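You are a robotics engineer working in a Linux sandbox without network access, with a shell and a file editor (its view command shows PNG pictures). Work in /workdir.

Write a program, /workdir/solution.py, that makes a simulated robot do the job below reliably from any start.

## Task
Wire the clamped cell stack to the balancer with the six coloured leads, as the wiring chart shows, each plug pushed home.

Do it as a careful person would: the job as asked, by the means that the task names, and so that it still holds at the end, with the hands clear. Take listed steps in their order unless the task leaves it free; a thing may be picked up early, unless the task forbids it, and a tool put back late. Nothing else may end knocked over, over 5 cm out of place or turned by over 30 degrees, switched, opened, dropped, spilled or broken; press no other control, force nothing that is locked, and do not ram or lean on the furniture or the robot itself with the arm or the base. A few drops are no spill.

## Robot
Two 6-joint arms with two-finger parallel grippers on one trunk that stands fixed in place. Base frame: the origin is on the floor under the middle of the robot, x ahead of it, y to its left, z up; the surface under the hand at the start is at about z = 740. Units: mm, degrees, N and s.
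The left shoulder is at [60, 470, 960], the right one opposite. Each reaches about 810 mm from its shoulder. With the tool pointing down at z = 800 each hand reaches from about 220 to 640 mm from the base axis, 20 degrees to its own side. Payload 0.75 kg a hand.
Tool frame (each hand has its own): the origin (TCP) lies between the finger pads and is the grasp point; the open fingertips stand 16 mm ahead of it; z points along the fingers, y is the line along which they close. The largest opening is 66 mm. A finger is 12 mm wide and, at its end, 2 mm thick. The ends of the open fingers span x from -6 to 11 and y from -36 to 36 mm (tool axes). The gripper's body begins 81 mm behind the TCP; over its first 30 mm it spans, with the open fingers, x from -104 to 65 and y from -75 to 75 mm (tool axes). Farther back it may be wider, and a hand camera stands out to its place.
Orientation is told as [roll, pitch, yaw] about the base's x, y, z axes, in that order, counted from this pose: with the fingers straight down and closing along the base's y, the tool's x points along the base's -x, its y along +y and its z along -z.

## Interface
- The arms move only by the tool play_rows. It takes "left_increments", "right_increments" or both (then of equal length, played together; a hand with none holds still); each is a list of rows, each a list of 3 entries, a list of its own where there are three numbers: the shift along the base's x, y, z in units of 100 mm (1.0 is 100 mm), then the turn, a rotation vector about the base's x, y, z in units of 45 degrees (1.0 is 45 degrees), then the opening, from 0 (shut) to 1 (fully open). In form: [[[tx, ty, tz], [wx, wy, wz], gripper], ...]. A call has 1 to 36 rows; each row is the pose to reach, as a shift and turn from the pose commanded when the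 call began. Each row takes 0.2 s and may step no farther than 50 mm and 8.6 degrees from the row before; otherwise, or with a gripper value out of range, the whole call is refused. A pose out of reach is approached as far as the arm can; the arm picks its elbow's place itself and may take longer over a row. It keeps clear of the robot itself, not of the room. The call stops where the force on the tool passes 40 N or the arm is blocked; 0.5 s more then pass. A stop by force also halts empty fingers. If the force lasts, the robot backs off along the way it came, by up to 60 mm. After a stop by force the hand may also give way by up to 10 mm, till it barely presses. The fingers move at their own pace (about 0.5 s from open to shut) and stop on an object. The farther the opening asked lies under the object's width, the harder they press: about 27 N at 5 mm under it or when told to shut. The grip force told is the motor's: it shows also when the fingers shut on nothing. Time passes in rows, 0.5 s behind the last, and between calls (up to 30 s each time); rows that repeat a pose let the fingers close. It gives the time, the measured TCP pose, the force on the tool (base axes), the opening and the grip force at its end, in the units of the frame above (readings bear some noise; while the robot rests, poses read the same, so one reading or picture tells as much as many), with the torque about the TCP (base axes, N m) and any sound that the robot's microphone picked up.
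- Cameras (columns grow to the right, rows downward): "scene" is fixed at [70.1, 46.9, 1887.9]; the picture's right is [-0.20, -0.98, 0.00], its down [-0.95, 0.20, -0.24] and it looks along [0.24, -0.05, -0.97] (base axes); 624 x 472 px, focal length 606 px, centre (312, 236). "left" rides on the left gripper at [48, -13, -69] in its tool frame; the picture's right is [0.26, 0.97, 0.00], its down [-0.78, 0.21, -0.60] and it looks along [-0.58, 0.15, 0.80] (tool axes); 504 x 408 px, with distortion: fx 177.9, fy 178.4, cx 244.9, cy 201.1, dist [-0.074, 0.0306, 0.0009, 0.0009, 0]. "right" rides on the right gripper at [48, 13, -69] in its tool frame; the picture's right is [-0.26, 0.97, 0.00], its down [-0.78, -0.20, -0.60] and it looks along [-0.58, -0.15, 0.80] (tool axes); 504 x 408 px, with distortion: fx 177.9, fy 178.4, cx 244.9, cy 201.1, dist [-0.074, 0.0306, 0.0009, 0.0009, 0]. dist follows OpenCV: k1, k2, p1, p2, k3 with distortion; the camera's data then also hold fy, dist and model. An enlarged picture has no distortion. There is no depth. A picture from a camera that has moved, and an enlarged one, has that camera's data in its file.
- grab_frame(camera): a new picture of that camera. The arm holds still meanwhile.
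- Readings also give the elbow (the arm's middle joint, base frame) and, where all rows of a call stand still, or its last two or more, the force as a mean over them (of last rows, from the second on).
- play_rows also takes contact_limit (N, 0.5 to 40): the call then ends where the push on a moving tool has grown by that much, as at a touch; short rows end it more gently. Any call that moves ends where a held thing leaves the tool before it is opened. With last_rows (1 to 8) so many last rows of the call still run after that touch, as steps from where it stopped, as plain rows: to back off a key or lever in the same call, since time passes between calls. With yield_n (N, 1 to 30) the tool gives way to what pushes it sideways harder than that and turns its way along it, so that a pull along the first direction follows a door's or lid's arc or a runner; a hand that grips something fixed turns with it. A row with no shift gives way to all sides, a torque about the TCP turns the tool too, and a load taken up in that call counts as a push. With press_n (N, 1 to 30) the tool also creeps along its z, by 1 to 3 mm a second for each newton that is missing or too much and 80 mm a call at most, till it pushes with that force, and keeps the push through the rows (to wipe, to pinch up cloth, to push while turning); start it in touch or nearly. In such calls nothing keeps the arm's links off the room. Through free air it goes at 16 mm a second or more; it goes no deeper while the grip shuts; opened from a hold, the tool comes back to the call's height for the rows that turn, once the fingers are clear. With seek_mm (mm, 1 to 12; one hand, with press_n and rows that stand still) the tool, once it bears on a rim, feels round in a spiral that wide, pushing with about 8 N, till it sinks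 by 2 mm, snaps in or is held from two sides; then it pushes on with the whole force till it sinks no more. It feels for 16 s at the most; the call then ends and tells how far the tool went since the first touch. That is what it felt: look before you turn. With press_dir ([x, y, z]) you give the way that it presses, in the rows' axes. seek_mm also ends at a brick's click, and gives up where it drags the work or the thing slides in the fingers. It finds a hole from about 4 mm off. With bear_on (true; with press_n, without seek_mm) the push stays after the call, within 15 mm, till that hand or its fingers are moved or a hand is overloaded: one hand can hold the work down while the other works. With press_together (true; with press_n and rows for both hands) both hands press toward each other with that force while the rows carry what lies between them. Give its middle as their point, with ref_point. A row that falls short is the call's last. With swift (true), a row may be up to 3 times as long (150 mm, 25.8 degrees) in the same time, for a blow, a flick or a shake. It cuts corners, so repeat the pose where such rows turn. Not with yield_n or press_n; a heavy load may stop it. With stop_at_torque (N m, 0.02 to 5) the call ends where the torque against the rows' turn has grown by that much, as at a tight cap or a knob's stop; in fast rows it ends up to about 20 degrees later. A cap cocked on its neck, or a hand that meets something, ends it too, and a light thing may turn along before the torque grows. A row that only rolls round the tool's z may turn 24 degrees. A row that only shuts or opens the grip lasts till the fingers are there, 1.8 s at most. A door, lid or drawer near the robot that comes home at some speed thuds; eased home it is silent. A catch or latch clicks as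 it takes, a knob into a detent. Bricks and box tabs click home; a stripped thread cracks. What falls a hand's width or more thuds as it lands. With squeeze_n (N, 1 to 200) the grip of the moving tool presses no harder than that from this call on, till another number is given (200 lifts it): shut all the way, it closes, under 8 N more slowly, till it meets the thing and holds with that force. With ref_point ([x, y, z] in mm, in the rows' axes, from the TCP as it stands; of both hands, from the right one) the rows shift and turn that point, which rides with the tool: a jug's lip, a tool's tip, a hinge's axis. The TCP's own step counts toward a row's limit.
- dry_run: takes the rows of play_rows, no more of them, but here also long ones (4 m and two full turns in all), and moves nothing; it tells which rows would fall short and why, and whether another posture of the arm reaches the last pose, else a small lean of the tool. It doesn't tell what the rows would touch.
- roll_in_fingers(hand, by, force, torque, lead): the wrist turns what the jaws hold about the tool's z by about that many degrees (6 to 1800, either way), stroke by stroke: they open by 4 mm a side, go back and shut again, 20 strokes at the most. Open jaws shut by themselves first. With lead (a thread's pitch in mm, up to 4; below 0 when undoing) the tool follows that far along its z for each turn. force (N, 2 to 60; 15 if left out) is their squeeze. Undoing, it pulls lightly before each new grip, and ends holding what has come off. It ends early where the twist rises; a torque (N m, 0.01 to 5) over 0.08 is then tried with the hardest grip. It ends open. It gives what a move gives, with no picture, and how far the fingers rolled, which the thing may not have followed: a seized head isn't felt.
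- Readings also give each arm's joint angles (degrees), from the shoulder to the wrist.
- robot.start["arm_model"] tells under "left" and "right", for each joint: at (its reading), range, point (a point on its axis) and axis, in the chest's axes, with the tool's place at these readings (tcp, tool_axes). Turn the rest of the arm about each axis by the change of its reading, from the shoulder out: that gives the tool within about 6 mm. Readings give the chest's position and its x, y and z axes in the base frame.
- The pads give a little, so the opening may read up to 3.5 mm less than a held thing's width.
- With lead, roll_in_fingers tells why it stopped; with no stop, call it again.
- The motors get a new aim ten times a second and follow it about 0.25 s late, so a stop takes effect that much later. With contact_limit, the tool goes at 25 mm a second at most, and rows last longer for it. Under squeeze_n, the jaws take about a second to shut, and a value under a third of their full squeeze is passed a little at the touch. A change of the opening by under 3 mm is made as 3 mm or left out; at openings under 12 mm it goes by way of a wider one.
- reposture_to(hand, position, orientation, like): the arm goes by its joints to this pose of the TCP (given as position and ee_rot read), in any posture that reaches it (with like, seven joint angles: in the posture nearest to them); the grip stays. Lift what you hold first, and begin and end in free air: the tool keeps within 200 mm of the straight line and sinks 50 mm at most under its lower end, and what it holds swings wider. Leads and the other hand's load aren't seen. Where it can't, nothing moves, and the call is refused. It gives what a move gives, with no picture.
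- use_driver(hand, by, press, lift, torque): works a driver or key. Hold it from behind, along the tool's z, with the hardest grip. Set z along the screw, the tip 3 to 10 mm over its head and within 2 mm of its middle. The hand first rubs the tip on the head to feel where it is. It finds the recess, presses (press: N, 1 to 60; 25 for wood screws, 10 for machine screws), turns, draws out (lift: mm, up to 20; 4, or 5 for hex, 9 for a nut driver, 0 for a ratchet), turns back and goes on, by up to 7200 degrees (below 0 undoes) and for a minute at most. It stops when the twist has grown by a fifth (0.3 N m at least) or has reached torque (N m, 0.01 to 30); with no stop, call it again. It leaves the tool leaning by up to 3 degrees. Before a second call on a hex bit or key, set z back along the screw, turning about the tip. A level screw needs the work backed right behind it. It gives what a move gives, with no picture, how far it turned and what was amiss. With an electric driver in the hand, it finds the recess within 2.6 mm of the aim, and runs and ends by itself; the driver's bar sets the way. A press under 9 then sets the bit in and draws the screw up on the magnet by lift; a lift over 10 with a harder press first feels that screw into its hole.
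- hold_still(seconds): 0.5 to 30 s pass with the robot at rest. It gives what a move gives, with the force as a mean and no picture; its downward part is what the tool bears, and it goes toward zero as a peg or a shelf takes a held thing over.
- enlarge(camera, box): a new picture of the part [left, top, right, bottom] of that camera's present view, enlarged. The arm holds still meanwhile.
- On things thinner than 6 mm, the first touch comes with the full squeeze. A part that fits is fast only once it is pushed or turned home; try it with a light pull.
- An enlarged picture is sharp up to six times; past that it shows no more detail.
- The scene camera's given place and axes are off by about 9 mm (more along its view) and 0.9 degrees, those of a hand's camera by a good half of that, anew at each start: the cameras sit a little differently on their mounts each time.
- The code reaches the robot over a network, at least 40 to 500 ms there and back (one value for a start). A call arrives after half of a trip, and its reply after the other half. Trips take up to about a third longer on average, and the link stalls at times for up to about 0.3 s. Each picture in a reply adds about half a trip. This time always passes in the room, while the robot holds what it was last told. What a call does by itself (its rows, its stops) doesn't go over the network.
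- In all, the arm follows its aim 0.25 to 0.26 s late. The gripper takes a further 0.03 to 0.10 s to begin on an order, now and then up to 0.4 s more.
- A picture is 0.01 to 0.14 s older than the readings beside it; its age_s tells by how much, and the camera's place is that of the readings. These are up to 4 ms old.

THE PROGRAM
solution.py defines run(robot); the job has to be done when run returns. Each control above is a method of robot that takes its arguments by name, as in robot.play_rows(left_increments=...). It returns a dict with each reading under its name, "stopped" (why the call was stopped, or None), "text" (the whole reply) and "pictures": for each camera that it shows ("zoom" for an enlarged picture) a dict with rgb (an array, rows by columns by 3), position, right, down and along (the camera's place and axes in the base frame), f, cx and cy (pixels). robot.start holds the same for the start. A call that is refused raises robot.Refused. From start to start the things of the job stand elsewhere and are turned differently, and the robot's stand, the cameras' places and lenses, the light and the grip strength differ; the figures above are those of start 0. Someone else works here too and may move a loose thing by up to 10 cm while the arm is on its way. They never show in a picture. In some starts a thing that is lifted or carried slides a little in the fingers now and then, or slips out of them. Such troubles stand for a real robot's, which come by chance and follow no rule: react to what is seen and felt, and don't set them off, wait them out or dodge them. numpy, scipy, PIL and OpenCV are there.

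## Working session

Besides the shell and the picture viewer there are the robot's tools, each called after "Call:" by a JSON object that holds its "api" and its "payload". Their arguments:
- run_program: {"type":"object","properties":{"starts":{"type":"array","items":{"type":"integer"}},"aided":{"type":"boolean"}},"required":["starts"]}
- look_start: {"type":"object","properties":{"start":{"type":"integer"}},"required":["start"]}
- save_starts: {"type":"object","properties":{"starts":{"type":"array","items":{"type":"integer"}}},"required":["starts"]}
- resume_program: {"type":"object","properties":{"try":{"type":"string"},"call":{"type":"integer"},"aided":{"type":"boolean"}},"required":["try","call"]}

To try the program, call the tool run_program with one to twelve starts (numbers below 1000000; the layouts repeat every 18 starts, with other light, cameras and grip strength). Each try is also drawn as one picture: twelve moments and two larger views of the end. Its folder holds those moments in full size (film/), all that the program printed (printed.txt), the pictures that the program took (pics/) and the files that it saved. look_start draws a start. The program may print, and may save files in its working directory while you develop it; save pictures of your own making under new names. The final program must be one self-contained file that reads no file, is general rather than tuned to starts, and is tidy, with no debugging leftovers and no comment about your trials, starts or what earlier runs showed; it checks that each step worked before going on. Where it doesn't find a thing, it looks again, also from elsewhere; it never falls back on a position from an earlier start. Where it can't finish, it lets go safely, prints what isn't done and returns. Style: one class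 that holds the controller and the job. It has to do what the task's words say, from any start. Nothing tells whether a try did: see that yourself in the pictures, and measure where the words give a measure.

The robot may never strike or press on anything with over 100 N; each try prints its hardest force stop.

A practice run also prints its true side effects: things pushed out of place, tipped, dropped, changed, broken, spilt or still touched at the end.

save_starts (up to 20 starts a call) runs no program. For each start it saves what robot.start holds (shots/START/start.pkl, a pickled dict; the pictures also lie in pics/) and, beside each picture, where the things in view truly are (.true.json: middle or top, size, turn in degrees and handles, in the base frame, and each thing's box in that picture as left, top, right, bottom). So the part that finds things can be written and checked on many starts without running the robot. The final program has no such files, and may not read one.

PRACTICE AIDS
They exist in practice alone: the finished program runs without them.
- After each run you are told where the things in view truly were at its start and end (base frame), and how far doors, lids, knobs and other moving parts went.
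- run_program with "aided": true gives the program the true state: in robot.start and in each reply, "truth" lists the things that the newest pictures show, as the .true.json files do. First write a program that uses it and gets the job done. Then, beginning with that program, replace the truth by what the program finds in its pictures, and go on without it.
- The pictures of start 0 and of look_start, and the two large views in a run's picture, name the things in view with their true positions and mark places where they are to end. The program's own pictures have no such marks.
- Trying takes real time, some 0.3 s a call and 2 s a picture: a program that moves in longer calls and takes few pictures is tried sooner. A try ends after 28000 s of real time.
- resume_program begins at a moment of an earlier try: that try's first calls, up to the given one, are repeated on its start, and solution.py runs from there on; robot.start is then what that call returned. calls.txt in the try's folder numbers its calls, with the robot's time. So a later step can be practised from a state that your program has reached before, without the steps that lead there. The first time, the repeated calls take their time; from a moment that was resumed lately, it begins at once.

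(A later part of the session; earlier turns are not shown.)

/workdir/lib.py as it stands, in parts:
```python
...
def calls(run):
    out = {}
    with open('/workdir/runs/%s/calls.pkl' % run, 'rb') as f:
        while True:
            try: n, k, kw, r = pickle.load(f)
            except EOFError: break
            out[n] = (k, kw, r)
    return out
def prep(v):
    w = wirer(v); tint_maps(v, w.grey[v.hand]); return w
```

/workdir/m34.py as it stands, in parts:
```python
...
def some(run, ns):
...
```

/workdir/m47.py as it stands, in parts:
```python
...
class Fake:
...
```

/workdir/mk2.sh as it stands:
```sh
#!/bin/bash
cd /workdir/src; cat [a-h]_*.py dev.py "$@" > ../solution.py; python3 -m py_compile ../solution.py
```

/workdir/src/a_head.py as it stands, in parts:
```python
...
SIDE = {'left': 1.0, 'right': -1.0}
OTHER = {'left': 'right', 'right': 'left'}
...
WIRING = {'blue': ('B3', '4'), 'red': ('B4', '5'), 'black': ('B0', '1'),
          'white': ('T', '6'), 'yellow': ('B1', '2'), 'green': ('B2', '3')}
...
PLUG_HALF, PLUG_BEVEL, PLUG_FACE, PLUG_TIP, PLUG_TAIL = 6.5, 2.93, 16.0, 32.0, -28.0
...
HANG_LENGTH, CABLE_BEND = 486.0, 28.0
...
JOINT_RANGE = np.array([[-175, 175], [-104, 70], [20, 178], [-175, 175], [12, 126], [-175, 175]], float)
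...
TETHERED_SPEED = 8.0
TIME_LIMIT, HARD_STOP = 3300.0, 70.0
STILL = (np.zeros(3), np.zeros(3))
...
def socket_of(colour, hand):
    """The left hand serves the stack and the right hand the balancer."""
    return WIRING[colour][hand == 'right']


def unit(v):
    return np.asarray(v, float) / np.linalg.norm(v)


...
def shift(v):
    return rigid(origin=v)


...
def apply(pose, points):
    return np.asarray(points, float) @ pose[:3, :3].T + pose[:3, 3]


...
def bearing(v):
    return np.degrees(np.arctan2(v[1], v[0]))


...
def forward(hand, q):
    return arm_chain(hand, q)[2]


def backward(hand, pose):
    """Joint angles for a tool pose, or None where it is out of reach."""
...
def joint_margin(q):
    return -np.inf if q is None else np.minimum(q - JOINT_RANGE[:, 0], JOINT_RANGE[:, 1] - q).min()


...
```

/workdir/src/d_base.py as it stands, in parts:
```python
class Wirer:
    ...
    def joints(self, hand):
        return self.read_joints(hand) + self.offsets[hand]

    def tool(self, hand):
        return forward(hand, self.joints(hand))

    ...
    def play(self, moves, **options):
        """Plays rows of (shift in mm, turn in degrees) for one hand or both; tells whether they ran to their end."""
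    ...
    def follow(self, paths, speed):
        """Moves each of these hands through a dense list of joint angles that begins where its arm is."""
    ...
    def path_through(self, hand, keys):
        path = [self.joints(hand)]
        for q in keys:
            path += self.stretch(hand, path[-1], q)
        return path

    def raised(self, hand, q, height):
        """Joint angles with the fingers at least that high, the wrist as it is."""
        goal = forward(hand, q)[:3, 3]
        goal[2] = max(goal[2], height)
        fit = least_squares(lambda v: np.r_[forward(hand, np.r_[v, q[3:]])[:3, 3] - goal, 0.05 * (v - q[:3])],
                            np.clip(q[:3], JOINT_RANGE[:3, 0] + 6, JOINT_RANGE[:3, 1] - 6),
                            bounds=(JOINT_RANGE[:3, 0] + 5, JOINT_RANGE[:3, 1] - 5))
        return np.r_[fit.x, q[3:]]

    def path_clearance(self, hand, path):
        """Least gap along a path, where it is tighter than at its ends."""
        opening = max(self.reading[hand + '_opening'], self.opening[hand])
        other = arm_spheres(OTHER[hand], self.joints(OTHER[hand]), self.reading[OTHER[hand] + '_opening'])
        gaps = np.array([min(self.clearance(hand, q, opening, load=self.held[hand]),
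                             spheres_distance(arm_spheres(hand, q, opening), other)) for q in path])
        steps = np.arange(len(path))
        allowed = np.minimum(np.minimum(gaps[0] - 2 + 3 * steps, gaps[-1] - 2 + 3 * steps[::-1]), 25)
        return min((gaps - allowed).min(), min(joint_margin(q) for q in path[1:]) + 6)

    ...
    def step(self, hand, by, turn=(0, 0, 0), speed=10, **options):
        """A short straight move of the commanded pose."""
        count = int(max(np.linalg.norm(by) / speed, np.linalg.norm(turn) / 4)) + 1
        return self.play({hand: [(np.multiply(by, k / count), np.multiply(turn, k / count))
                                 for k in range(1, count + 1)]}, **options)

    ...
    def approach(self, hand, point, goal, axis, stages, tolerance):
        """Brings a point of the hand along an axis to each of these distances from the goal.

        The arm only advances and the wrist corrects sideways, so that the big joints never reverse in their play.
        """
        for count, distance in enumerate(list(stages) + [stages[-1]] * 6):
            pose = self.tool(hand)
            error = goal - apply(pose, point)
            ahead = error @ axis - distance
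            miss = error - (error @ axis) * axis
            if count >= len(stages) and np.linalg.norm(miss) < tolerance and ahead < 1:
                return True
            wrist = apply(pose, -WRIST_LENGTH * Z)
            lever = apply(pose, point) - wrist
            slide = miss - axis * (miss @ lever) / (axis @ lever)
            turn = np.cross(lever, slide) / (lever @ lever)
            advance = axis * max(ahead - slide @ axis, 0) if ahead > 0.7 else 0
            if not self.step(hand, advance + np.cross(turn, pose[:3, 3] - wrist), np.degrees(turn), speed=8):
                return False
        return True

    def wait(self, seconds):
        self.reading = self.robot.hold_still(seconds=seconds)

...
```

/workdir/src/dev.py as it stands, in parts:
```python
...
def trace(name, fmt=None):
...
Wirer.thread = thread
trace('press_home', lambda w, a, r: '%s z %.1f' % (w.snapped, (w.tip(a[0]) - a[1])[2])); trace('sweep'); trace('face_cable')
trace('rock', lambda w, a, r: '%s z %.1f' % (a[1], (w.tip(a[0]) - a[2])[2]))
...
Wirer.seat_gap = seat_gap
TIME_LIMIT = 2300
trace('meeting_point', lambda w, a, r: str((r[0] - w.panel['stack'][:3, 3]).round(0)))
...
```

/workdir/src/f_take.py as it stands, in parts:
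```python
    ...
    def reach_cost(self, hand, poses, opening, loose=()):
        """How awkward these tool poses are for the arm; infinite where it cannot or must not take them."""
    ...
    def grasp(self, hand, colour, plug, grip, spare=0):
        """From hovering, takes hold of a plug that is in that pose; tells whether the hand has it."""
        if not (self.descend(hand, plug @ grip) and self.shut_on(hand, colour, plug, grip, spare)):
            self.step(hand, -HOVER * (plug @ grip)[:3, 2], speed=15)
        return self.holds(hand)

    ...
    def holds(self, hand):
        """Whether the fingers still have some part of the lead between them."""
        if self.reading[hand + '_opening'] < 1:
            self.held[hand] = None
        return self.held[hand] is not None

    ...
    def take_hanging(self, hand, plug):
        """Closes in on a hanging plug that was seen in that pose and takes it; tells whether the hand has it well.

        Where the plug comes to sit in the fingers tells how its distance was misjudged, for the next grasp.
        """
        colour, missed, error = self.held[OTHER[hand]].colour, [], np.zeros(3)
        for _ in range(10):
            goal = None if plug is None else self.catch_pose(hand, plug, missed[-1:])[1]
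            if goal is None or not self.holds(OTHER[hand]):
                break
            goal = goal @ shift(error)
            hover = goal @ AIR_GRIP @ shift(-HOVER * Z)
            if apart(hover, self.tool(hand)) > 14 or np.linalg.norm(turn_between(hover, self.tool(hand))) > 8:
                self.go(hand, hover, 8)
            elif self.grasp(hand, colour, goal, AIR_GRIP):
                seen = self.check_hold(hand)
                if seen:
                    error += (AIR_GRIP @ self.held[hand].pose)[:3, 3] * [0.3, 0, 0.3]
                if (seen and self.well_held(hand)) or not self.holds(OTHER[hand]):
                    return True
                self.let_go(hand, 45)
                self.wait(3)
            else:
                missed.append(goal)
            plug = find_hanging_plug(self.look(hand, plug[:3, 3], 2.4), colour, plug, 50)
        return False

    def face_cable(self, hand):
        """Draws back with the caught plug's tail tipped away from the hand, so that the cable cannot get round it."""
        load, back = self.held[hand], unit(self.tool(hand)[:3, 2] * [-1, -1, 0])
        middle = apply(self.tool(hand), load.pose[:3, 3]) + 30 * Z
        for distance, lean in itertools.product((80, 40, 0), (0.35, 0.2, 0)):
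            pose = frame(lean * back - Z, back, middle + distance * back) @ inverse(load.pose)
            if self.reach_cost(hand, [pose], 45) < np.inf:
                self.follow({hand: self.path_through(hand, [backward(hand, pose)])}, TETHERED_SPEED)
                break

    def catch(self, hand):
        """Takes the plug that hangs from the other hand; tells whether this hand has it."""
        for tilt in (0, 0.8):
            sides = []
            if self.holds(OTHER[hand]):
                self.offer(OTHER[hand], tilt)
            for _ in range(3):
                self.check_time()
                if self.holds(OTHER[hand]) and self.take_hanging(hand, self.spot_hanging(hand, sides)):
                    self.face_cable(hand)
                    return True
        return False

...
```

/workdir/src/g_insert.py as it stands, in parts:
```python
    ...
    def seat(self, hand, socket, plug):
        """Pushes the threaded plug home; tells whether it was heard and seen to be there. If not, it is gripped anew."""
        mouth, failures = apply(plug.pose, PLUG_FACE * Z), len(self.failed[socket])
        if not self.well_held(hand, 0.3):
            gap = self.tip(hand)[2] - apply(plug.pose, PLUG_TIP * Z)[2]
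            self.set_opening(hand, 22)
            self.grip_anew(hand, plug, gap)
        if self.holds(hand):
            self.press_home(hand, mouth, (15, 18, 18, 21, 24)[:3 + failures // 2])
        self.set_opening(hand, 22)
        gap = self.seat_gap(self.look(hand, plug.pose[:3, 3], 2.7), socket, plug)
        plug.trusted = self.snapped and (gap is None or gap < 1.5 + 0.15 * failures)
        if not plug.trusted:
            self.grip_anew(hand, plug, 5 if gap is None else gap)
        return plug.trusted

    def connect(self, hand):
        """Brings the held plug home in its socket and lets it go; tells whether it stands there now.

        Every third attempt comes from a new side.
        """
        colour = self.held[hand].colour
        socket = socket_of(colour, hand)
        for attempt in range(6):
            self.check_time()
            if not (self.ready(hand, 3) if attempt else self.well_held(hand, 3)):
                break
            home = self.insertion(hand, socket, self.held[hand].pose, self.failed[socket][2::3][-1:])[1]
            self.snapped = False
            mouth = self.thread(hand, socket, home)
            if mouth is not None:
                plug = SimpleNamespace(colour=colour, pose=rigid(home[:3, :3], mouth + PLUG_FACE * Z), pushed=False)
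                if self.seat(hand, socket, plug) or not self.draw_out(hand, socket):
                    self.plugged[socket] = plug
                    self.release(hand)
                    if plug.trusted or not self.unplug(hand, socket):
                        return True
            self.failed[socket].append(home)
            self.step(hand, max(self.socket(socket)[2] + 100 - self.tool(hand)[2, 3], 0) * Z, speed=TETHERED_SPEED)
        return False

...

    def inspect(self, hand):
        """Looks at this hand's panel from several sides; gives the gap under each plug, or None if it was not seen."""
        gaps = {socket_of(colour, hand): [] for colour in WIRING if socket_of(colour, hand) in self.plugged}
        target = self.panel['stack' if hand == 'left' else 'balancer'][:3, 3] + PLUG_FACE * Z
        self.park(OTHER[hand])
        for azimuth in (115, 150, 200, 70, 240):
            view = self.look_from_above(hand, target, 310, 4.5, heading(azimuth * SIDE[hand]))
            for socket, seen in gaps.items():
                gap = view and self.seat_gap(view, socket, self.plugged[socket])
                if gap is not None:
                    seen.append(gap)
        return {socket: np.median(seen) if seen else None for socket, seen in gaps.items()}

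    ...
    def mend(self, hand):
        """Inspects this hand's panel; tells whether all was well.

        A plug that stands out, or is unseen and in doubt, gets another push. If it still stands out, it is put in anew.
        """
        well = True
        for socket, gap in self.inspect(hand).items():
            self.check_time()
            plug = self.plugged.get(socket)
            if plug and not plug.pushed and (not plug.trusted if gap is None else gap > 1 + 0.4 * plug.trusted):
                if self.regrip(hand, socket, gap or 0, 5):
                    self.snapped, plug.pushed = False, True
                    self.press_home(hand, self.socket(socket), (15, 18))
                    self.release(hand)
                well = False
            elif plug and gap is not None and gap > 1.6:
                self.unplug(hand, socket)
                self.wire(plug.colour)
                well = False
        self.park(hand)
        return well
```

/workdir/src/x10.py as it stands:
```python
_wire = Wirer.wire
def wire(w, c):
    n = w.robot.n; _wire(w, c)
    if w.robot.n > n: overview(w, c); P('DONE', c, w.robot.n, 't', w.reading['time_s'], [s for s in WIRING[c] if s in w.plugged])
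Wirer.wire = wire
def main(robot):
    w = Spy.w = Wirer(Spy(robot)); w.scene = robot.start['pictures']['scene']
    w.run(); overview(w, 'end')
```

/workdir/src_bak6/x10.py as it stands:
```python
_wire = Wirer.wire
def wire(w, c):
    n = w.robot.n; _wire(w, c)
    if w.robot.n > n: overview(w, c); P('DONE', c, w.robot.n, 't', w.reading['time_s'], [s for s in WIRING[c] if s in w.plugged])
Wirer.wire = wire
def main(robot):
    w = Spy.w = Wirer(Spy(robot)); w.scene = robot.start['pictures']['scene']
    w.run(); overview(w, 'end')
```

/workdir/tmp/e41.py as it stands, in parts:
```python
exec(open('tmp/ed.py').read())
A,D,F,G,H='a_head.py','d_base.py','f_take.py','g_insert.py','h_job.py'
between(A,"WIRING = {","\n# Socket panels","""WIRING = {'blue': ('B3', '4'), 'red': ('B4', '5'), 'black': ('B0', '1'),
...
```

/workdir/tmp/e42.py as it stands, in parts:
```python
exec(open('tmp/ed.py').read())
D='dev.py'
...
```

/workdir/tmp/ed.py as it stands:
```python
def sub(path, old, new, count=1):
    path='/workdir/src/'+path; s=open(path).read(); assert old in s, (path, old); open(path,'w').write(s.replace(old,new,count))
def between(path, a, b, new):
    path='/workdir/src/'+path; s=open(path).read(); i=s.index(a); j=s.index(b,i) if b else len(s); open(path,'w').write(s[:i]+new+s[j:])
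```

View /workdir/tmp/a.png

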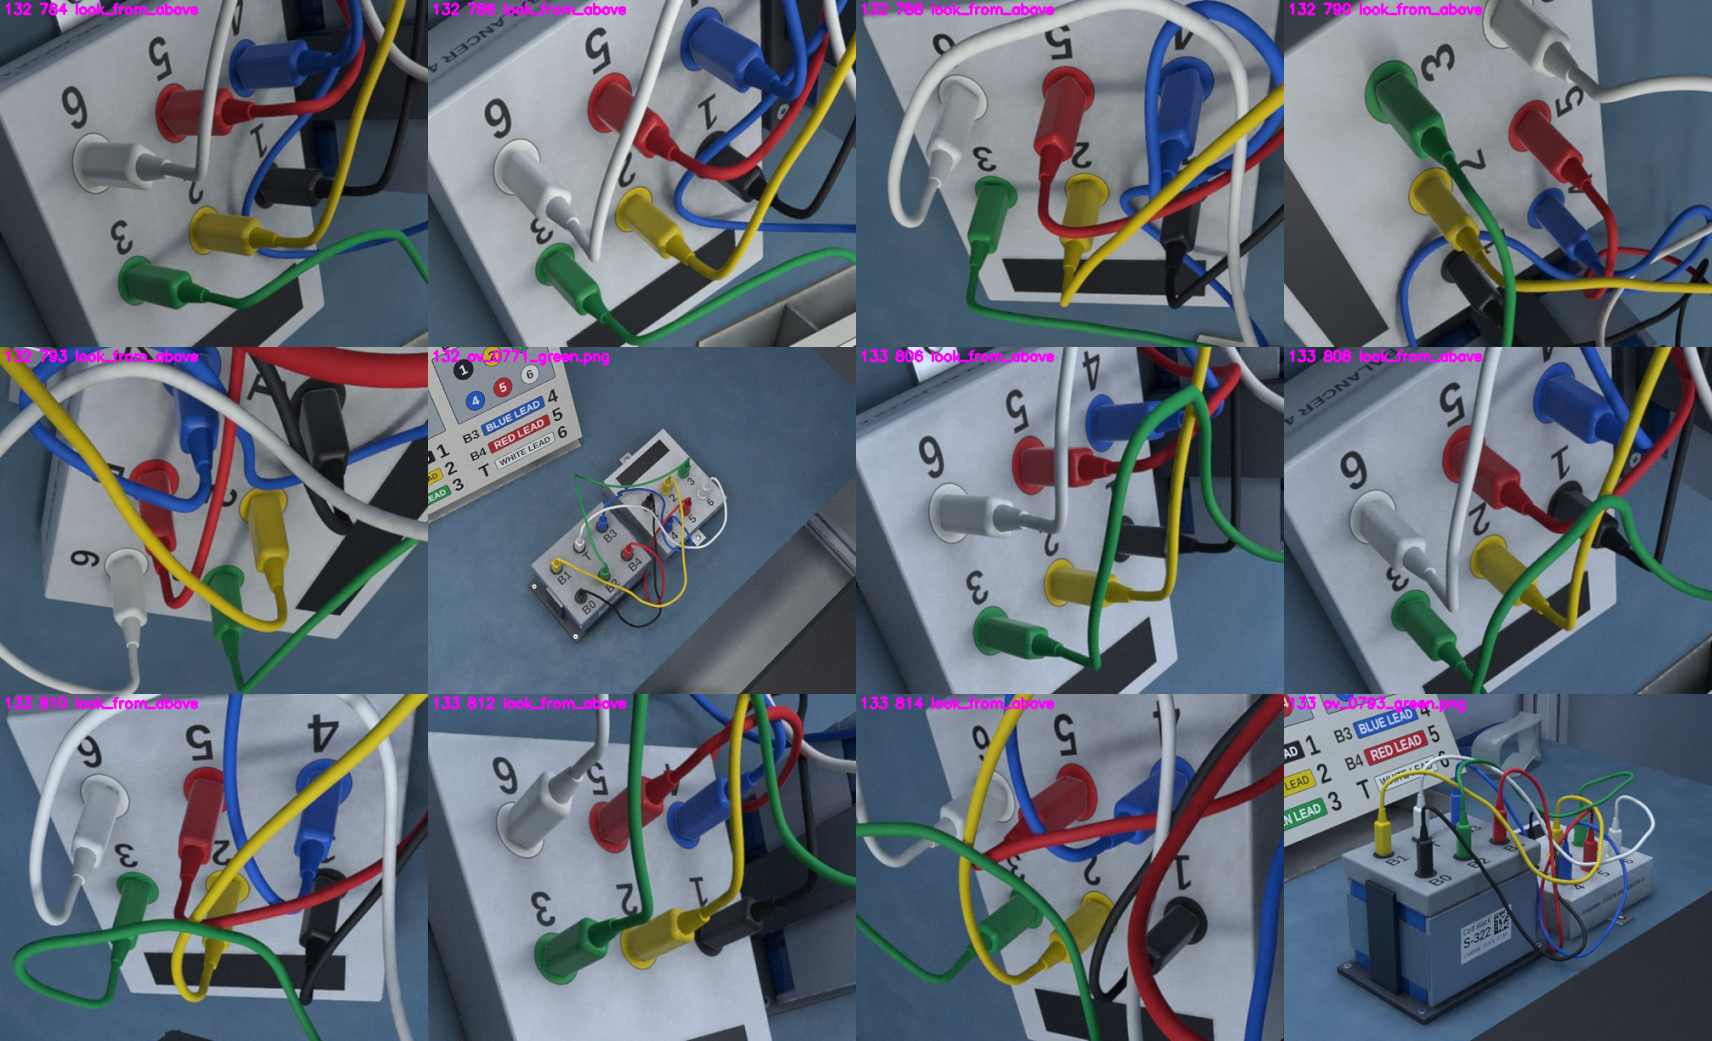

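```bash
cd /workdir && cat > tmp/e43.py <<'EOF'
exec(open('tmp/ed.py').read())
A,D,F,G,H='a_head.py','d_base.py','f_take.py','g_insert.py','h_job.py'
between(D,"    def raised(","    def path_clearance(",'''    def moved(self, hand, q, by):
        """Joint angles with the fingers shifted by that much, as far as they reach with the wrist as it is."""
        goal = forward(hand, q)[:3, 3] + by
        fit = least_squares(lambda v: np.r_[forward(hand, np.r_[v, q[3:]])[:3, 3] - goal, 0.05 * (v - q[:3])],
                            np.clip(q[:3], JOINT_RANGE[:3, 0] + 6, JOINT_RANGE[:3, 1] - 6),
                            bounds=(JOINT_RANGE[:3, 0] + 5, JOINT_RANGE[:3, 1] - 5))
        return np.r_[fit.x, q[3:]]

    def raised(self, hand, q, height):
        return self.moved(hand, q, max(height - forward(hand, q)[2, 3], 0) * Z)

''')
sub(D,"""        The arm only advances and the wrist corrects sideways, so that the big joints never reverse in their play.
""","""        The arm only advances and the wrist corrects sideways, so that the big joints never reverse in their play.
        Where the hand bears on something, it eases off. Tells whether the point is at its goal or nearly so.
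""")
sub(D,"""            if count >= len(stages) and np.linalg.norm(miss) < tolerance and ahead < 1:
""","""            if count and np.dot(self.reading[hand + '_force'], axis) < -TOUCH:
                return self.step(hand, -3 * axis) and error @ axis < stages[-1] + 4
            if count >= len(stages) and np.linalg.norm(miss) < tolerance and ahead < 1:
""")
sub(A,"TIME_LIMIT, HARD_STOP = 3300.0, 70.0","TOUCH, HARD_STOP = 13.0, 70.0\nTIME_LIMIT = 3300.0")
between(F,"    def face_cable(","    def catch(",'''    def draw_apart(self, hand):
        """Parts the hands after a catch with the cable all but taut, so that it cannot fall round the catching hand."""
        holder, pose, length = OTHER[hand], self.tool(hand), HANG_LENGTH - 70
        high, aside = self.joints(holder), 100 * SIDE[holder] * Y
        ways = [70 * SIDE[hand] * Y - back * unit(pose[:3, 2] * [1, 1, 0]) for back in (55, 30, 0)]
        way = next((way for way in ways if self.reach_cost(hand, [shift(way) @ pose], 45) < np.inf), np.zeros(3))
        for share in (0.5, 1):
            drop = length - np.sqrt(length ** 2 - share ** 2 * np.sum((way - aside) ** 2)) + 14 * share
            goals = {hand: backward(hand, shift(share * way) @ pose), holder: self.moved(holder, high, share * aside - drop * Z)}
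            self.follow({arm: self.path_through(arm, [q]) for arm, q in goals.items() if q is not None}, TETHERED_SPEED)

''')
sub(F,"self.face_cable(hand)","self.draw_apart(hand)")
sub(F,"""        Where the plug comes to sit in the fingers tells how its distance was misjudged, for the next grasp.
""","""        Where the plug comes to sit in the fingers tells how its distance was misjudged, for the next grasp.
        Where that does not help, or the fingers miss, the hand comes from another side.
""")
sub(F,"""                self.wait(3)
            else:""","""                self.wait(3)
                if np.linalg.norm(error) > 4.5:
                    missed, error = missed + [goal], np.zeros(3)
            else:""")
sub(G,"Every third attempt comes from a new side.","After two failures it comes from a new side.")
sub(G,"self.failed[socket][2::3][-1:]","self.failed[socket][1::2][-1:]")
between(G,"    def inspect(","        target =",'''    def inspect(self, hand):
        """Looks at this hand's panel from several sides; gives the gap under each plug, or None if it was not seen.

        A plug that was heard to snap in, and not to come out since, has that as one sight in its favour.
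        """
        sockets = [socket_of(colour, hand) for colour in WIRING]
        gaps = {socket: [0] * plug.trusted for socket, plug in self.plugged.items() if socket in sockets}
''')
sub(G,"{socket: np.median(seen) if seen else None for","{socket: sorted(seen)[(len(seen) - 1) // 2] if seen else None for")
sub(G,"(not plug.trusted if gap is None else gap > 1 + 0.4 * plug.trusted)","(gap is None or gap > 1.1)")
sub(G,"plug.trusted = self.snapped and (gap is None or gap < 1.5 + 0.15 * failures)","plug.trusted = bool(self.snapped and (gap is None or gap < 1.5 + 0.15 * failures))")
sub('dev.py',"trace('face_cable')","trace('draw_apart', lambda w, a, r: 'F %s' % [w.reading[h + '_force'] for h in SIDE]); trace('stand_by', lambda w, a, r: 'F %s' % [w.reading[h + '_force'] for h in SIDE])")
EOF
python3 tmp/e43.py && cat > m61.py <<'EOF'
exec(open('m47.py').read().split("def make")[0])
import re
n=0
for d in sorted(glob.glob('runs/041_start*')):
    run=d[5:]; C=calls(run); ev=[(int(m[1]),m[2]) for m in re.finditer(r"\[(\d+)-\d+\] face_cable\['(\w+)'\]",open(d+'/out.txt').read())]
    for (a,h),v in zip(ev,some(run,[a for a,h in ev])):
        w=prep(v); k=max(k for k in C if k<=a and C[k][0]=='play_rows'); w.reading=C[k][2]; w.robot=Fake(w,w.reading)
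        for p in w.plugged.values(): p.trusted=True
        o=OTHER[h]; tail=lambda x: apply(w.tool(x)@w.held[x].pose,PLUG_TAIL*Z)
        t0={x:tail(x) for x in SIDE}; T=w.tool(h); hd=-(w.tool(o)@w.held[o].pose)[:3,2]
        w.draw_apart(h); t1={x:tail(x) for x in SIDE}
        print(run[9:],a,h,'fw %4.0f pitch %2.0f'%(bearing(T[:3,2]),np.degrees(np.arccos(-T[2,2]))),'htail',hd.round(1),'d0',(t0[o]-t0[h]).round(0),'d1',(t1[o]-t1[h]).round(0),'slack %.0f'%(np.linalg.norm(t0[o]-t0[h])-np.linalg.norm(t1[o]-t1[h])),'mv',(t1[h]-t0[h]).round(0),'margin %.0f %.0f'%(joint_margin(w.joints(h)),joint_margin(w.joints(o))))
EOF
python3 m61.py
```

```text
125 103 left fw  -16 pitch 79 htail [ 1.  -0.3 -0. ] d0 [-26.   2. 436.] d1 [  27. -187.  371.] slack 20 mv [-53.  85.  -0.] margin 53 39
125 148 right fw   96 pitch 43 htail [-0.8 -0.6 -0.2] d0 [ -9.  32. 434.] d1 [-15. 256. 352.] slack -1 mv [   6. -125.    0.] margin 46 40
125 237 left fw  -43 pitch 48 htail [ 0.7 -0.7 -0.1] d0 [-36.  17. 440.] d1 [   3. -193.  367.] slack 27 mv [-41. 107.   0.] margin 16 22
125 329 right fw   16 pitch 47 htail [ 0.8  0.6 -0.2] d0 [-42. -16. 441.] d1 [ 10. 173. 378.] slack 28 mv [-53. -85.   0.] margin 42 38
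125 434 right fw  106 pitch 50 htail [-0.7 -0.7 -0.1] d0 [ 17.  30. 441.] d1 [  5. 252. 358.] slack 5 mv [  15. -123.    0.] margin 52 39
125 472 left fw -114 pitch 33 htail [-0.8  0.5 -0.2] d0 [ 19. -21. 433.] d1 [  -3. -240.  354.] slack 7 mv [ 22. 120.   0.] margin 50 39
125 565 left fw  -29 pitch 48 htail [-0.9  0.3 -0.1] d0 [ 25. -24. 444.] d1 [  74. -219.  376.] slack 4 mv [-48.  97.   0.] margin 29 23
125 662 right fw   -0 pitch 45 htail [0.9 0.3 0.2] d0 [-47.   2. 434.] d1 [  9. 175. 378.] slack 21 mv [-55. -70.   0.] margin 53 28
125 693 left fw  -52 pitch 23 htail [-0.8  0.6 -0.1] d0 [ 18. -33. 433.] d1 [  53. -246.  356.] slack -1 mv [-34. 113.   0.] margin 43 39
126 103 left fw   -6 pitch 53 htail [ 1.  -0.   0.2] d0 [-20.  23. 428.] d1 [  36. -158.  368.] slack 28 mv [-55.  76.   0.] margin 49 38
126 251 left fw  -19 pitch 47 htail [ 0.8 -0.5 -0.1] d0 [-36.   4. 444.] d1 [  16. -187.  379.] slack 22 mv [-52.  88.   0.] margin 46 38
126 295 left fw -103 pitch 45 htail [-0.9  0.5 -0.2] d0 [ -7. -28. 428.] d1 [ -18. -251.  345.] slack 2 mv [ 12. 124.   0.] margin 51 40
126 386 right fw   19 pitch 51 htail [ 0.9  0.5 -0.2] d0 [-44. -14. 441.] d1 [  7. 178. 376.] slack 28 mv [-52. -88.  -0.] margin 45 39
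126 484 right fw   93 pitch 47 htail [ 0.9  0.5 -0.2] d0 [-45.  -7. 441.] d1 [-49. 222. 358.] slack 20 mv [   3. -125.    0.] margin 39 39
126 578 left fw  -21 pitch 50 htail [ 0.8 -0.5 -0.2] d0 [-40.   2. 452.] d1 [  11. -191.  386.] slack 23 mv [-51.  90.   0.] margin 42 39
126 668 right fw   20 pitch 47 htail [ 0.9  0.5 -0.2] d0 [-42. -12. 441.] d1 [  9. 181. 376.] slack 26 mv [-52. -89.   0.] margin 46 38
126 825 left fw -123 pitch 55 htail [-0.8  0.6  0. ] d0 [ 11. -72. 434.] d1 [ -17. -286.  357.] slack -18 mv [ 30. 116.   0.] margin 43 54
126 855 left fw  -59 pitch 35 htail [-0.8  0.5 -0.1] d0 [ 10. -30. 435.] d1 [  39. -247.  357.] slack 0 mv [-29. 117.  -0.] margin 30 39
127 103 left fw  -17 pitch 52 htail [-0.2  1.   0.2] d0 [ -5. -36. 440.] d1 [  51. -221.  372.] slack 5 mv [-53.  86.   0.] margin 39 42
127 132 right fw   12 pitch 70 htail [-0.7 -0.7 -0.1] d0 [ 24.  23. 443.] d1 [ 79. 203. 382.] slack 5 mv [-54. -81.   0.] margin 43 39
127 294 left fw  -54 pitch 49 htail [ 0.7 -0.7 -0.2] d0 [-39.  23. 451.] d1 [  -8. -193.  375.] slack 32 mv [-32. 114.  -0.] margin 8 38
127 393 left fw  -31 pitch 67 htail [ 0.7 -0.7 -0.1] d0 [-38.  13. 438.] d1 [   8. -189.  369.] slack 26 mv [-47.  98.   0.] margin 24 39
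127 487 right fw   10 pitch 85 htail [ 1.   0.1 -0.2] d0 [-30.   2. 425.] d1 [ 25. 187. 362.] slack 18 mv [-54. -80.   0.] margin 51 22
127 542 left fw   13 pitch 34 htail [-0.8  0.6 -0.1] d0 [ -1. -27. 425.] d1 [  54. -184.  375.] slack 5 mv [-54.  57.   0.] margin 50 38
127 639 left fw  -48 pitch 47 htail [-0.7  0.7 -0.1] d0 [ -6.   1. 447.] d1 [  32. -209.  373.] slack 19 mv [-37. 111.   0.] margin 14 38
127 745 right fw  102 pitch 48 htail [0.5 0.8 0. ] d0 [-42. -28. 435.] d1 [-55. 199. 354.] slack 28 mv [  11. -124.   -0.] margin 40 34
127 833 left fw  -27 pitch 48 htail [ 0.5 -0.8  0. ] d0 [-37.  24. 441.] d1 [  10. -174.  374.] slack 31 mv [-49.  95.   0.] margin 28 35
127 933 right fw   27 pitch 52 htail [ 0.8  0.6 -0.1] d0 [-41. -16. 441.] d1 [  6. 183. 373.] slack 28 mv [-49. -95.  -0.] margin 27 38
128 100 left fw    1 pitch 52 htail [-0.3  0.9  0.1] d0 [ -1. -35. 445.] d1 [  57. -204.  386.] slack 6 mv [-55.  69.  -0.] margin 48 41
128 131 right fw   13 pitch 68 htail [-0.8 -0.6 -0.1] d0 [ 25.  22. 443.] d1 [ 79. 203. 381.] slack 5 mv [-54. -82.   0.] margin 49 39
128 169 left fw   -6 pitch 50 htail [-0.8  0.6 -0.1] d0 [ 32. -24. 448.] d1 [  88. -199.  389.] slack 4 mv [-55.  76.   0.] margin 52 40
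128 266 left fw  -29 pitch 47 htail [ 0.7 -0.7 -0.1] d0 [-36.  18. 444.] d1 [  11. -181.  376.] slack 28 mv [-48.  96.   0.] margin 30 22
128 382 right fw   -5 pitch 50 htail [-0.4 -0.9 -0.1] d0 [ -4.  36. 437.] d1 [ 54. 202. 381.] slack 4 mv [-55. -65.  -0.] margin 53 24
128 414 left fw  -11 pitch 62 htail [-0.8  0.6 -0.1] d0 [ 27. -27. 442.] d1 [  82. -207.  382.] slack 2 mv [-54.  81.   0.] margin 48 40
128 502 right fw   45 pitch 49 htail [0.8 0.6 0.1] d0 [-36. -20. 433.] d1 [  4. 191. 357.] slack 30 mv [ -39. -109.   -0.] margin 16 38
128 605 left fw  -42 pitch 48 htail [-0.8  0.6 -0.2] d0 [ 20. -39. 450.] d1 [  63. -246.  375.] slack -1 mv [-41. 107.  -0.] margin 11 40
128 700 right fw   58 pitch 47 htail [ 1.  -0.1  0.1] d0 [-40.  19. 435.] d1 [ -7. 241. 352.] slack 10 mv [ -29. -117.    0.] margin 12 42
128 732 left fw  -39 pitch 68 htail [-0.8  0.6 -0.1] d0 [ 29. -39. 442.] d1 [  73. -243.  370.] slack -3 mv [-43. 104.   0.] margin 21 39
129 100 left fw  -15 pitch 47 htail [ 0.8 -0.6 -0.1] d0 [-45.  13. 451.] d1 [   7. -175.  388.] slack 28 mv [-53.  84.   0.] margin 41 38
129 191 left fw  -27 pitch 48 htail [ 0.6 -0.7 -0.2] d0 [-45.  16. 443.] d1 [   2. -182.  376.] slack 28 mv [-49.  95.   0.] margin 30 21
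129 291 right fw   -3 pitch 73 htail [1.  0.1 0.2] d0 [-39.  -2. 428.] d1 [ 17. 170. 371.] slack 21 mv [-55. -67.  -0.] margin 44 38
129 335 left fw -116 pitch 38 htail [-0.8  0.6 -0.1] d0 [ -1. -31. 432.] d1 [ -24. -250.  353.] slack -0 mv [ 24. 119.   0.] margin 47 40
129 424 right fw   28 pitch 50 htail [ 0.8  0.6 -0.1] d0 [-37. -14. 441.] d1 [ 10. 186. 373.] slack 27 mv [-48. -96.   0.] margin 27 38
129 520 left fw  -29 pitch 50 htail [ 0.8 -0.6 -0.1] d0 [-38.  10. 446.] d1 [   9. -190.  377.] slack 26 mv [-48.  96.   0.] margin 26 39
129 613 right fw   28 pitch 48 htail [ 0.7  0.7 -0.2] d0 [-36. -18. 440.] d1 [ 10. 181. 373.] slack 27 mv [-48. -96.   0.] margin 30 22
130 108 left fw  -72 pitch 48 htail [1.  0.  0.1] d0 [-44. -17. 439.] d1 [ -24. -244.  353.] slack 12 mv [-17. 122.  -0.] margin 24 40
130 140 right fw    5 pitch 50 htail [-0.7 -0.7 -0.1] d0 [ 25.  41. 446.] d1 [ 81. 214. 387.] slack -2 mv [-55. -74.   0.] margin 47 39
130 231 left fw  -42 pitch 47 htail [ 0.8 -0.6 -0.1] d0 [-39.  17. 442.] d1 [   0. -194.  368.] slack 28 mv [-41. 107.   0.] margin 16 39
130 322 right fw   10 pitch 74 htail [ 0.9  0.4 -0.2] d0 [-34.  -9. 432.] d1 [ 19. 176. 370.] slack 23 mv [-54. -80.  -0.] margin 50 25
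130 424 left fw  -77 pitch 29 htail [-0.7  0.7 -0.1] d0 [ -8. -32. 430.] d1 [   6. -255.  348.] slack -1 mv [-12. 124.   0.] margin 45 39
130 555 right fw  104 pitch 47 htail [ 0.7  0.7 -0.2] d0 [-40. -16. 440.] d1 [-55. 211. 358.] slack 23 mv [  13. -123.    0.] margin 41 39
130 653 left fw  -10 pitch 49 htail [-0.2  1.   0.2] d0 [ -5. -43. 442.] d1 [  52. -222.  377.] slack 3 mv [-54.  80.  -0.] margin 46 41
130 684 right fw   28 pitch 70 htail [-0.7 -0.7 -0.1] d0 [ 19.  32. 445.] d1 [ 69. 226. 378.] slack 1 mv [-49. -95.  -0.] margin 30 39
130 774 right fw   29 pitch 47 htail [ 0.8  0.6 -0.1] d0 [-42. -18. 440.] d1 [  4. 183. 371.] slack 29 mv [-48. -96.   0.] margin 29 38
131 109 left fw    0 pitch 54 htail [-0.8  0.5 -0.1] d0 [ 18. -28. 446.] d1 [  74. -197.  390.] slack 5 mv [-55.  70.   0.] margin 48 40
131 200 left fw   -4 pitch 48 htail [ 0.8 -0.5 -0.1] d0 [-49.   1. 441.] d1 [   5. -177.  383.] slack 22 mv [-55.  74.   0.] margin 55 39
131 292 right fw   50 pitch 46 htail [ 1.  -0.   0.2] d0 [-45.  13. 436.] d1 [ -8. 230. 358.] slack 13 mv [ -36. -112.    0.] margin 18 37
131 322 left fw  -45 pitch 64 htail [-0.8  0.5 -0.1] d0 [ 20. -37. 438.] d1 [  60. -245.  363.] slack -2 mv [-39. 109.  -0.] margin 15 40
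131 410 right fw   20 pitch 52 htail [ 0.9  0.4 -0.2] d0 [-38. -16. 443.] d1 [ 13. 177. 378.] slack 28 mv [-52. -89.   0.] margin 45 39
131 508 left fw  -19 pitch 48 htail [ 0.8 -0.5 -0.2] d0 [-37.   6. 446.] d1 [  13. -185.  381.] slack 24 mv [-52.  88.   0.] margin 46 38
131 596 right fw   20 pitch 48 htail [ 0.9  0.5 -0.1] d0 [-41. -10. 442.] d1 [ 10. 182. 377.] slack 25 mv [-52. -88.  -0.] margin 46 38
132 121 left fw  -24 pitch 87 htail [ 1.  -0.2  0.1] d0 [-23.  -5. 438.] d1 [  29. -201.  368.] slack 18 mv [-50.  92.  -0.] margin 30 21
132 154 right fw   89 pitch 45 htail [-0.7 -0.7 -0.1] d0 [-16.  39. 430.] d1 [-13. 263. 348.] slack -5 mv [  -1. -125.    0.] margin 42 39
132 249 left fw  -27 pitch 46 htail [ 0.7 -0.7 -0.2] d0 [-44.  11. 443.] d1 [   3. -187.  375.] slack 26 mv [-49.  95.   0.] margin 29 39
132 350 right fw    9 pitch 64 htail [ 0.9  0.4 -0.2] d0 [-40. -10. 440.] d1 [ 13. 173. 379.] slack 25 mv [-54. -78.   0.] margin 45 25
132 384 left fw  -81 pitch 36 htail [-0.7  0.7 -0.1] d0 [  9. -34. 433.] d1 [  20. -257.  351.] slack -1 mv [ -9. 124.   0.] margin 40 39
132 479 right fw   70 pitch 46 htail [ 1.  -0.   0.1] d0 [-41.  14. 435.] d1 [-20. 240. 349.] slack 13 mv [ -19. -122.    0.] margin 23 40
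132 530 left fw -106 pitch 61 htail [-0.7  0.7 -0.1] d0 [ 24. -36. 438.] d1 [  11. -259.  356.] slack -0 mv [ 15. 123.  -0.] margin 42 39
132 617 left fw  -26 pitch 47 htail [-0.9  0.4 -0.1] d0 [ 20. -22. 449.] d1 [  71. -214.  382.] slack 6 mv [-50.  94.   0.] margin 26 22
132 711 right fw   40 pitch 47 htail [0.6 0.8 0.1] d0 [-32. -29. 441.] d1 [  8. 179. 369.] slack 33 mv [ -42. -106.    0.] margin 17 35
133 110 left fw  -34 pitch 48 htail [-0.8  0.5 -0.2] d0 [ 19. -29. 447.] d1 [  66. -229.  376.] slack 3 mv [-46. 101.   0.] margin 29 40
133 296 left fw  -80 pitch 47 htail [ 0.9 -0.4 -0.1] d0 [-48.  -4. 444.] d1 [ -39. -231.  361.] slack 16 mv [ -9. 124.  -0.] margin 25 40
133 395 right fw  -17 pitch 48 htail [1.  0.2 0.2] d0 [-52.  13. 435.] d1 [  2. 170. 385.] slack 17 mv [-53. -54.   0.] margin 35 26
133 428 left fw  -93 pitch 35 htail [-0.9  0.5 -0.2] d0 [ 13. -27. 433.] d1 [  11. -251.  350.] slack 3 mv [  3. 125.   0.] margin 45 39
133 528 right fw  108 pitch 46 htail [ 0.9  0.4 -0.1] d0 [-38.  -4. 442.] d1 [-54. 222. 360.] slack 18 mv [  17. -122.    0.] margin 52 39
133 634 left fw  -49 pitch 48 htail [-0.9  0.5 -0.2] d0 [ 25. -32. 450.] d1 [  63. -242.  373.] slack 2 mv [-36. 111.  -0.] margin 14 40
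133 727 right fw    2 pitch 47 htail [ 0.9  0.5 -0.1] d0 [-45.  -4. 442.] d1 [ 10. 172. 384.] slack 23 mv [-55. -72.  -0.] margin 52 38
134 108 left fw  -29 pitch 49 htail [ 0.7 -0.7 -0.1] d0 [-44.  20. 446.] d1 [   3. -179.  378.] slack 30 mv [-48.  96.   0.] margin 29 21
134 209 left fw  -15 pitch 47 htail [ 0.7 -0.7 -0.1] d0 [-49.  16. 443.] d1 [   3. -171.  381.] slack 28 mv [-53.  84.   0.] margin 44 21
134 338 right fw   -0 pitch 75 htail [0.9 0.3 0.2] d0 [-33.  -3. 426.] d1 [ 23. 170. 369.] slack 20 mv [-55. -70.   0.] margin 46 26
134 374 left fw  -71 pitch 31 htail [-0.9  0.3 -0.2] d0 [  1. -41. 426.] d1 [  19. -262.  348.] slack -7 mv [-18. 122.   0.] margin 41 24
134 462 right fw   30 pitch 48 htail [ 0.8  0.5 -0.1] d0 [-39. -12. 442.] d1 [  9. 188. 372.] slack 27 mv [-48. -97.  -0.] margin 27 39
134 555 left fw  -15 pitch 47 htail [ 0.8 -0.6 -0.2] d0 [-42.   7. 447.] d1 [  10. -180.  383.] slack 25 mv [-53.  84.   0.] margin 41 38
134 654 right fw   29 pitch 48 htail [ 0.6  0.8 -0.1] d0 [-36. -17. 442.] d1 [ 10. 183. 374.] slack 27 mv [-48. -97.   0.] margin 29 21
135 105 left fw  -29 pitch 52 htail [ 0.7 -0.7 -0.2] d0 [-41.  20. 447.] d1 [   5. -179.  380.] slack 29 mv [-48.  96.   0.] margin 27 21
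135 210 left fw  -29 pitch 49 htail [ 0.7 -0.7 -0.2] d0 [-41.  20. 443.] d1 [   6. -180.  375.] slack 29 mv [-48.  97.   0.] margin 28 21
135 300 right fw   30 pitch 48 htail [ 0.8  0.5 -0.1] d0 [-41. -16. 442.] d1 [  6. 185. 372.] slack 29 mv [-48. -97.   0.] margin 26 39
135 622 right fw   25 pitch 50 htail [ 0.7  0.7 -0.1] d0 [-38. -21. 442.] d1 [ 12. 175. 375.] slack 30 mv [-50. -93.  -0.] margin 22 20
135 654 left fw  -63 pitch 39 htail [-0.8  0.6 -0.1] d0 [ 20. -31. 436.] d1 [  46. -250.  356.] slack -0 mv [-25. 119.   0.] margin 20 40
135 773 left fw  -13 pitch 46 htail [ 0.8 -0.5 -0.1] d0 [-47.   6. 449.] d1 [   5. -181.  385.] slack 25 mv [-53.  83.   0.] margin 43 37
135 869 right fw   15 pitch 48 htail [ 0.8  0.5 -0.1] d0 [-43. -12. 441.] d1 [  9. 176. 378.] slack 27 mv [-53. -84.   0.] margin 42 38
136 102 left fw  -41 pitch 50 htail [ 0.8 -0.6 -0.1] d0 [-34.  16. 447.] d1 [   5. -194.  373.] slack 28 mv [-42. 106.   0.] margin 12 38
136 208 left fw -108 pitch 44 htail [ 0.8 -0.6 -0.1] d0 [-44.  13. 450.] d1 [ -63. -213.  368.] slack 23 mv [ 17. 122.  -0.] margin 41 38
136 301 right fw   70 pitch 47 htail [ 1.  -0.   0.2] d0 [-48.  -1. 434.] d1 [-27. 225. 350.] slack 20 mv [ -19. -122.   -0.] margin 23 27
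136 332 left fw  -36 pitch 62 htail [-0.7  0.7 -0.1] d0 [ 26. -34. 438.] d1 [  72. -235.  367.] slack -2 mv [-44. 102.   0.] margin 16 39
136 427 right fw  101 pitch 46 htail [ 0.8  0.6 -0.1] d0 [-40. -16. 441.] d1 [-51. 212. 357.] slack 25 mv [  10. -124.    0.] margin 47 38
136 523 left fw  -24 pitch 48 htail [-0.9  0.4 -0.2] d0 [ 19. -29. 445.] d1 [  71. -220.  380.] slack 2 mv [-50.  92.   0.] margin 26 21
136 612 right fw   28 pitch 47 htail [ 0.7  0.7 -0.1] d0 [-45. -20. 440.] d1 [  2. 180. 372.] slack 30 mv [-49. -96.   0.] margin 28 39
```

```bash
cd /workdir && cat > tmp/e44.py <<'EOF'
exec(open('tmp/ed.py').read())
A,D,F,G,H='a_head.py','d_base.py','f_take.py','g_insert.py','h_job.py'
between(F,"    def draw_apart(","    def catch(",'''    def draw_apart(self, hand):
        """Parts the hands after a catch with the cable all but taut, so that it cannot fall round the catching hand."""
        holder, pose = OTHER[hand], self.tool(hand)
        high, aside = self.joints(holder), 100 * SIDE[holder] * Y
        ways = [70 * SIDE[hand] * Y - back * unit(pose[:3, 2] * [1, 1, 0]) for back in (55, 30, 0)]
        way = next((way for way in ways if self.reach_cost(hand, [shift(way) @ pose], 45) < np.inf), np.zeros(3))
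        span = np.subtract(*(apply(self.tool(arm) @ self.held[arm].pose, (PLUG_TAIL - 20) * Z) for arm in (holder, hand)))
        for share in (0.5, 1):
            across = (span + share * (aside - way))[:2]
            drop = span[2] - np.sqrt(max(span @ span - across @ across, 0)) + 14 * share
            goals = {hand: backward(hand, shift(share * way) @ pose), holder: self.moved(holder, high, share * aside - drop * Z)}
            self.follow({arm: self.path_through(arm, [q]) for arm, q in goals.items() if q is not None}, TETHERED_SPEED)

''')
sub(F,"""                    self.draw_apart(hand)
""","""                    if self.holds(OTHER[hand]):
                        self.draw_apart(hand)
""")
EOF
python3 tmp/e44.py && python3 m61.py | awk '{for(i=1;i<=NF;i++) if($i=="slack") print $(i+1)}' | sort -n | uniq -c | tr '\n' ' '; python3 m47.py | head -20
```

```text
      1 7       1 8       5 9       5 10      10 11       6 12       4 13       3 14       2 15       1 16       2 17       2 18       3 19       2 20       6 21      16 22      25 23       2 24       1 25       1 26 2
72.15681966152546 right 9 [[-4.33  0.   21.5 ]
 [-4.5   0.   31.  ]]
False [] {'left': 22, 'right': 56}
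blue left True True 21 0.1
blue right True True 43 0.2
red left True True 64 0.2
red right True True 86 0.2
black left True True 106 0.2
black right True True 127 0.2
white left True True 148 0.2
white right True True 170 0.3
yellow left True True 190 0.2
yellow right True True 211 0.3
green left True True 231 0.2
green right True True 252 0.3
['B3', '4', 'B4', '5', 'B0', '1', 'T', '6', 'B1', '2', 'B2', '3']
['B3', '4', 'B4', '5', 'B0', '1', 'T', '6', 'B1', '2', '3'] True
laid 0.35189008712768555
False True False 6 411
```

```bash
cd /workdir && sed -i 's/^TIME_LIMIT = 2300/TIME_LIMIT = 2600/' src/dev.py && ./mk2.sh x10.py && rm -rf src_bak7 && cp -r src src_bak7
```

```text
(no output)
```

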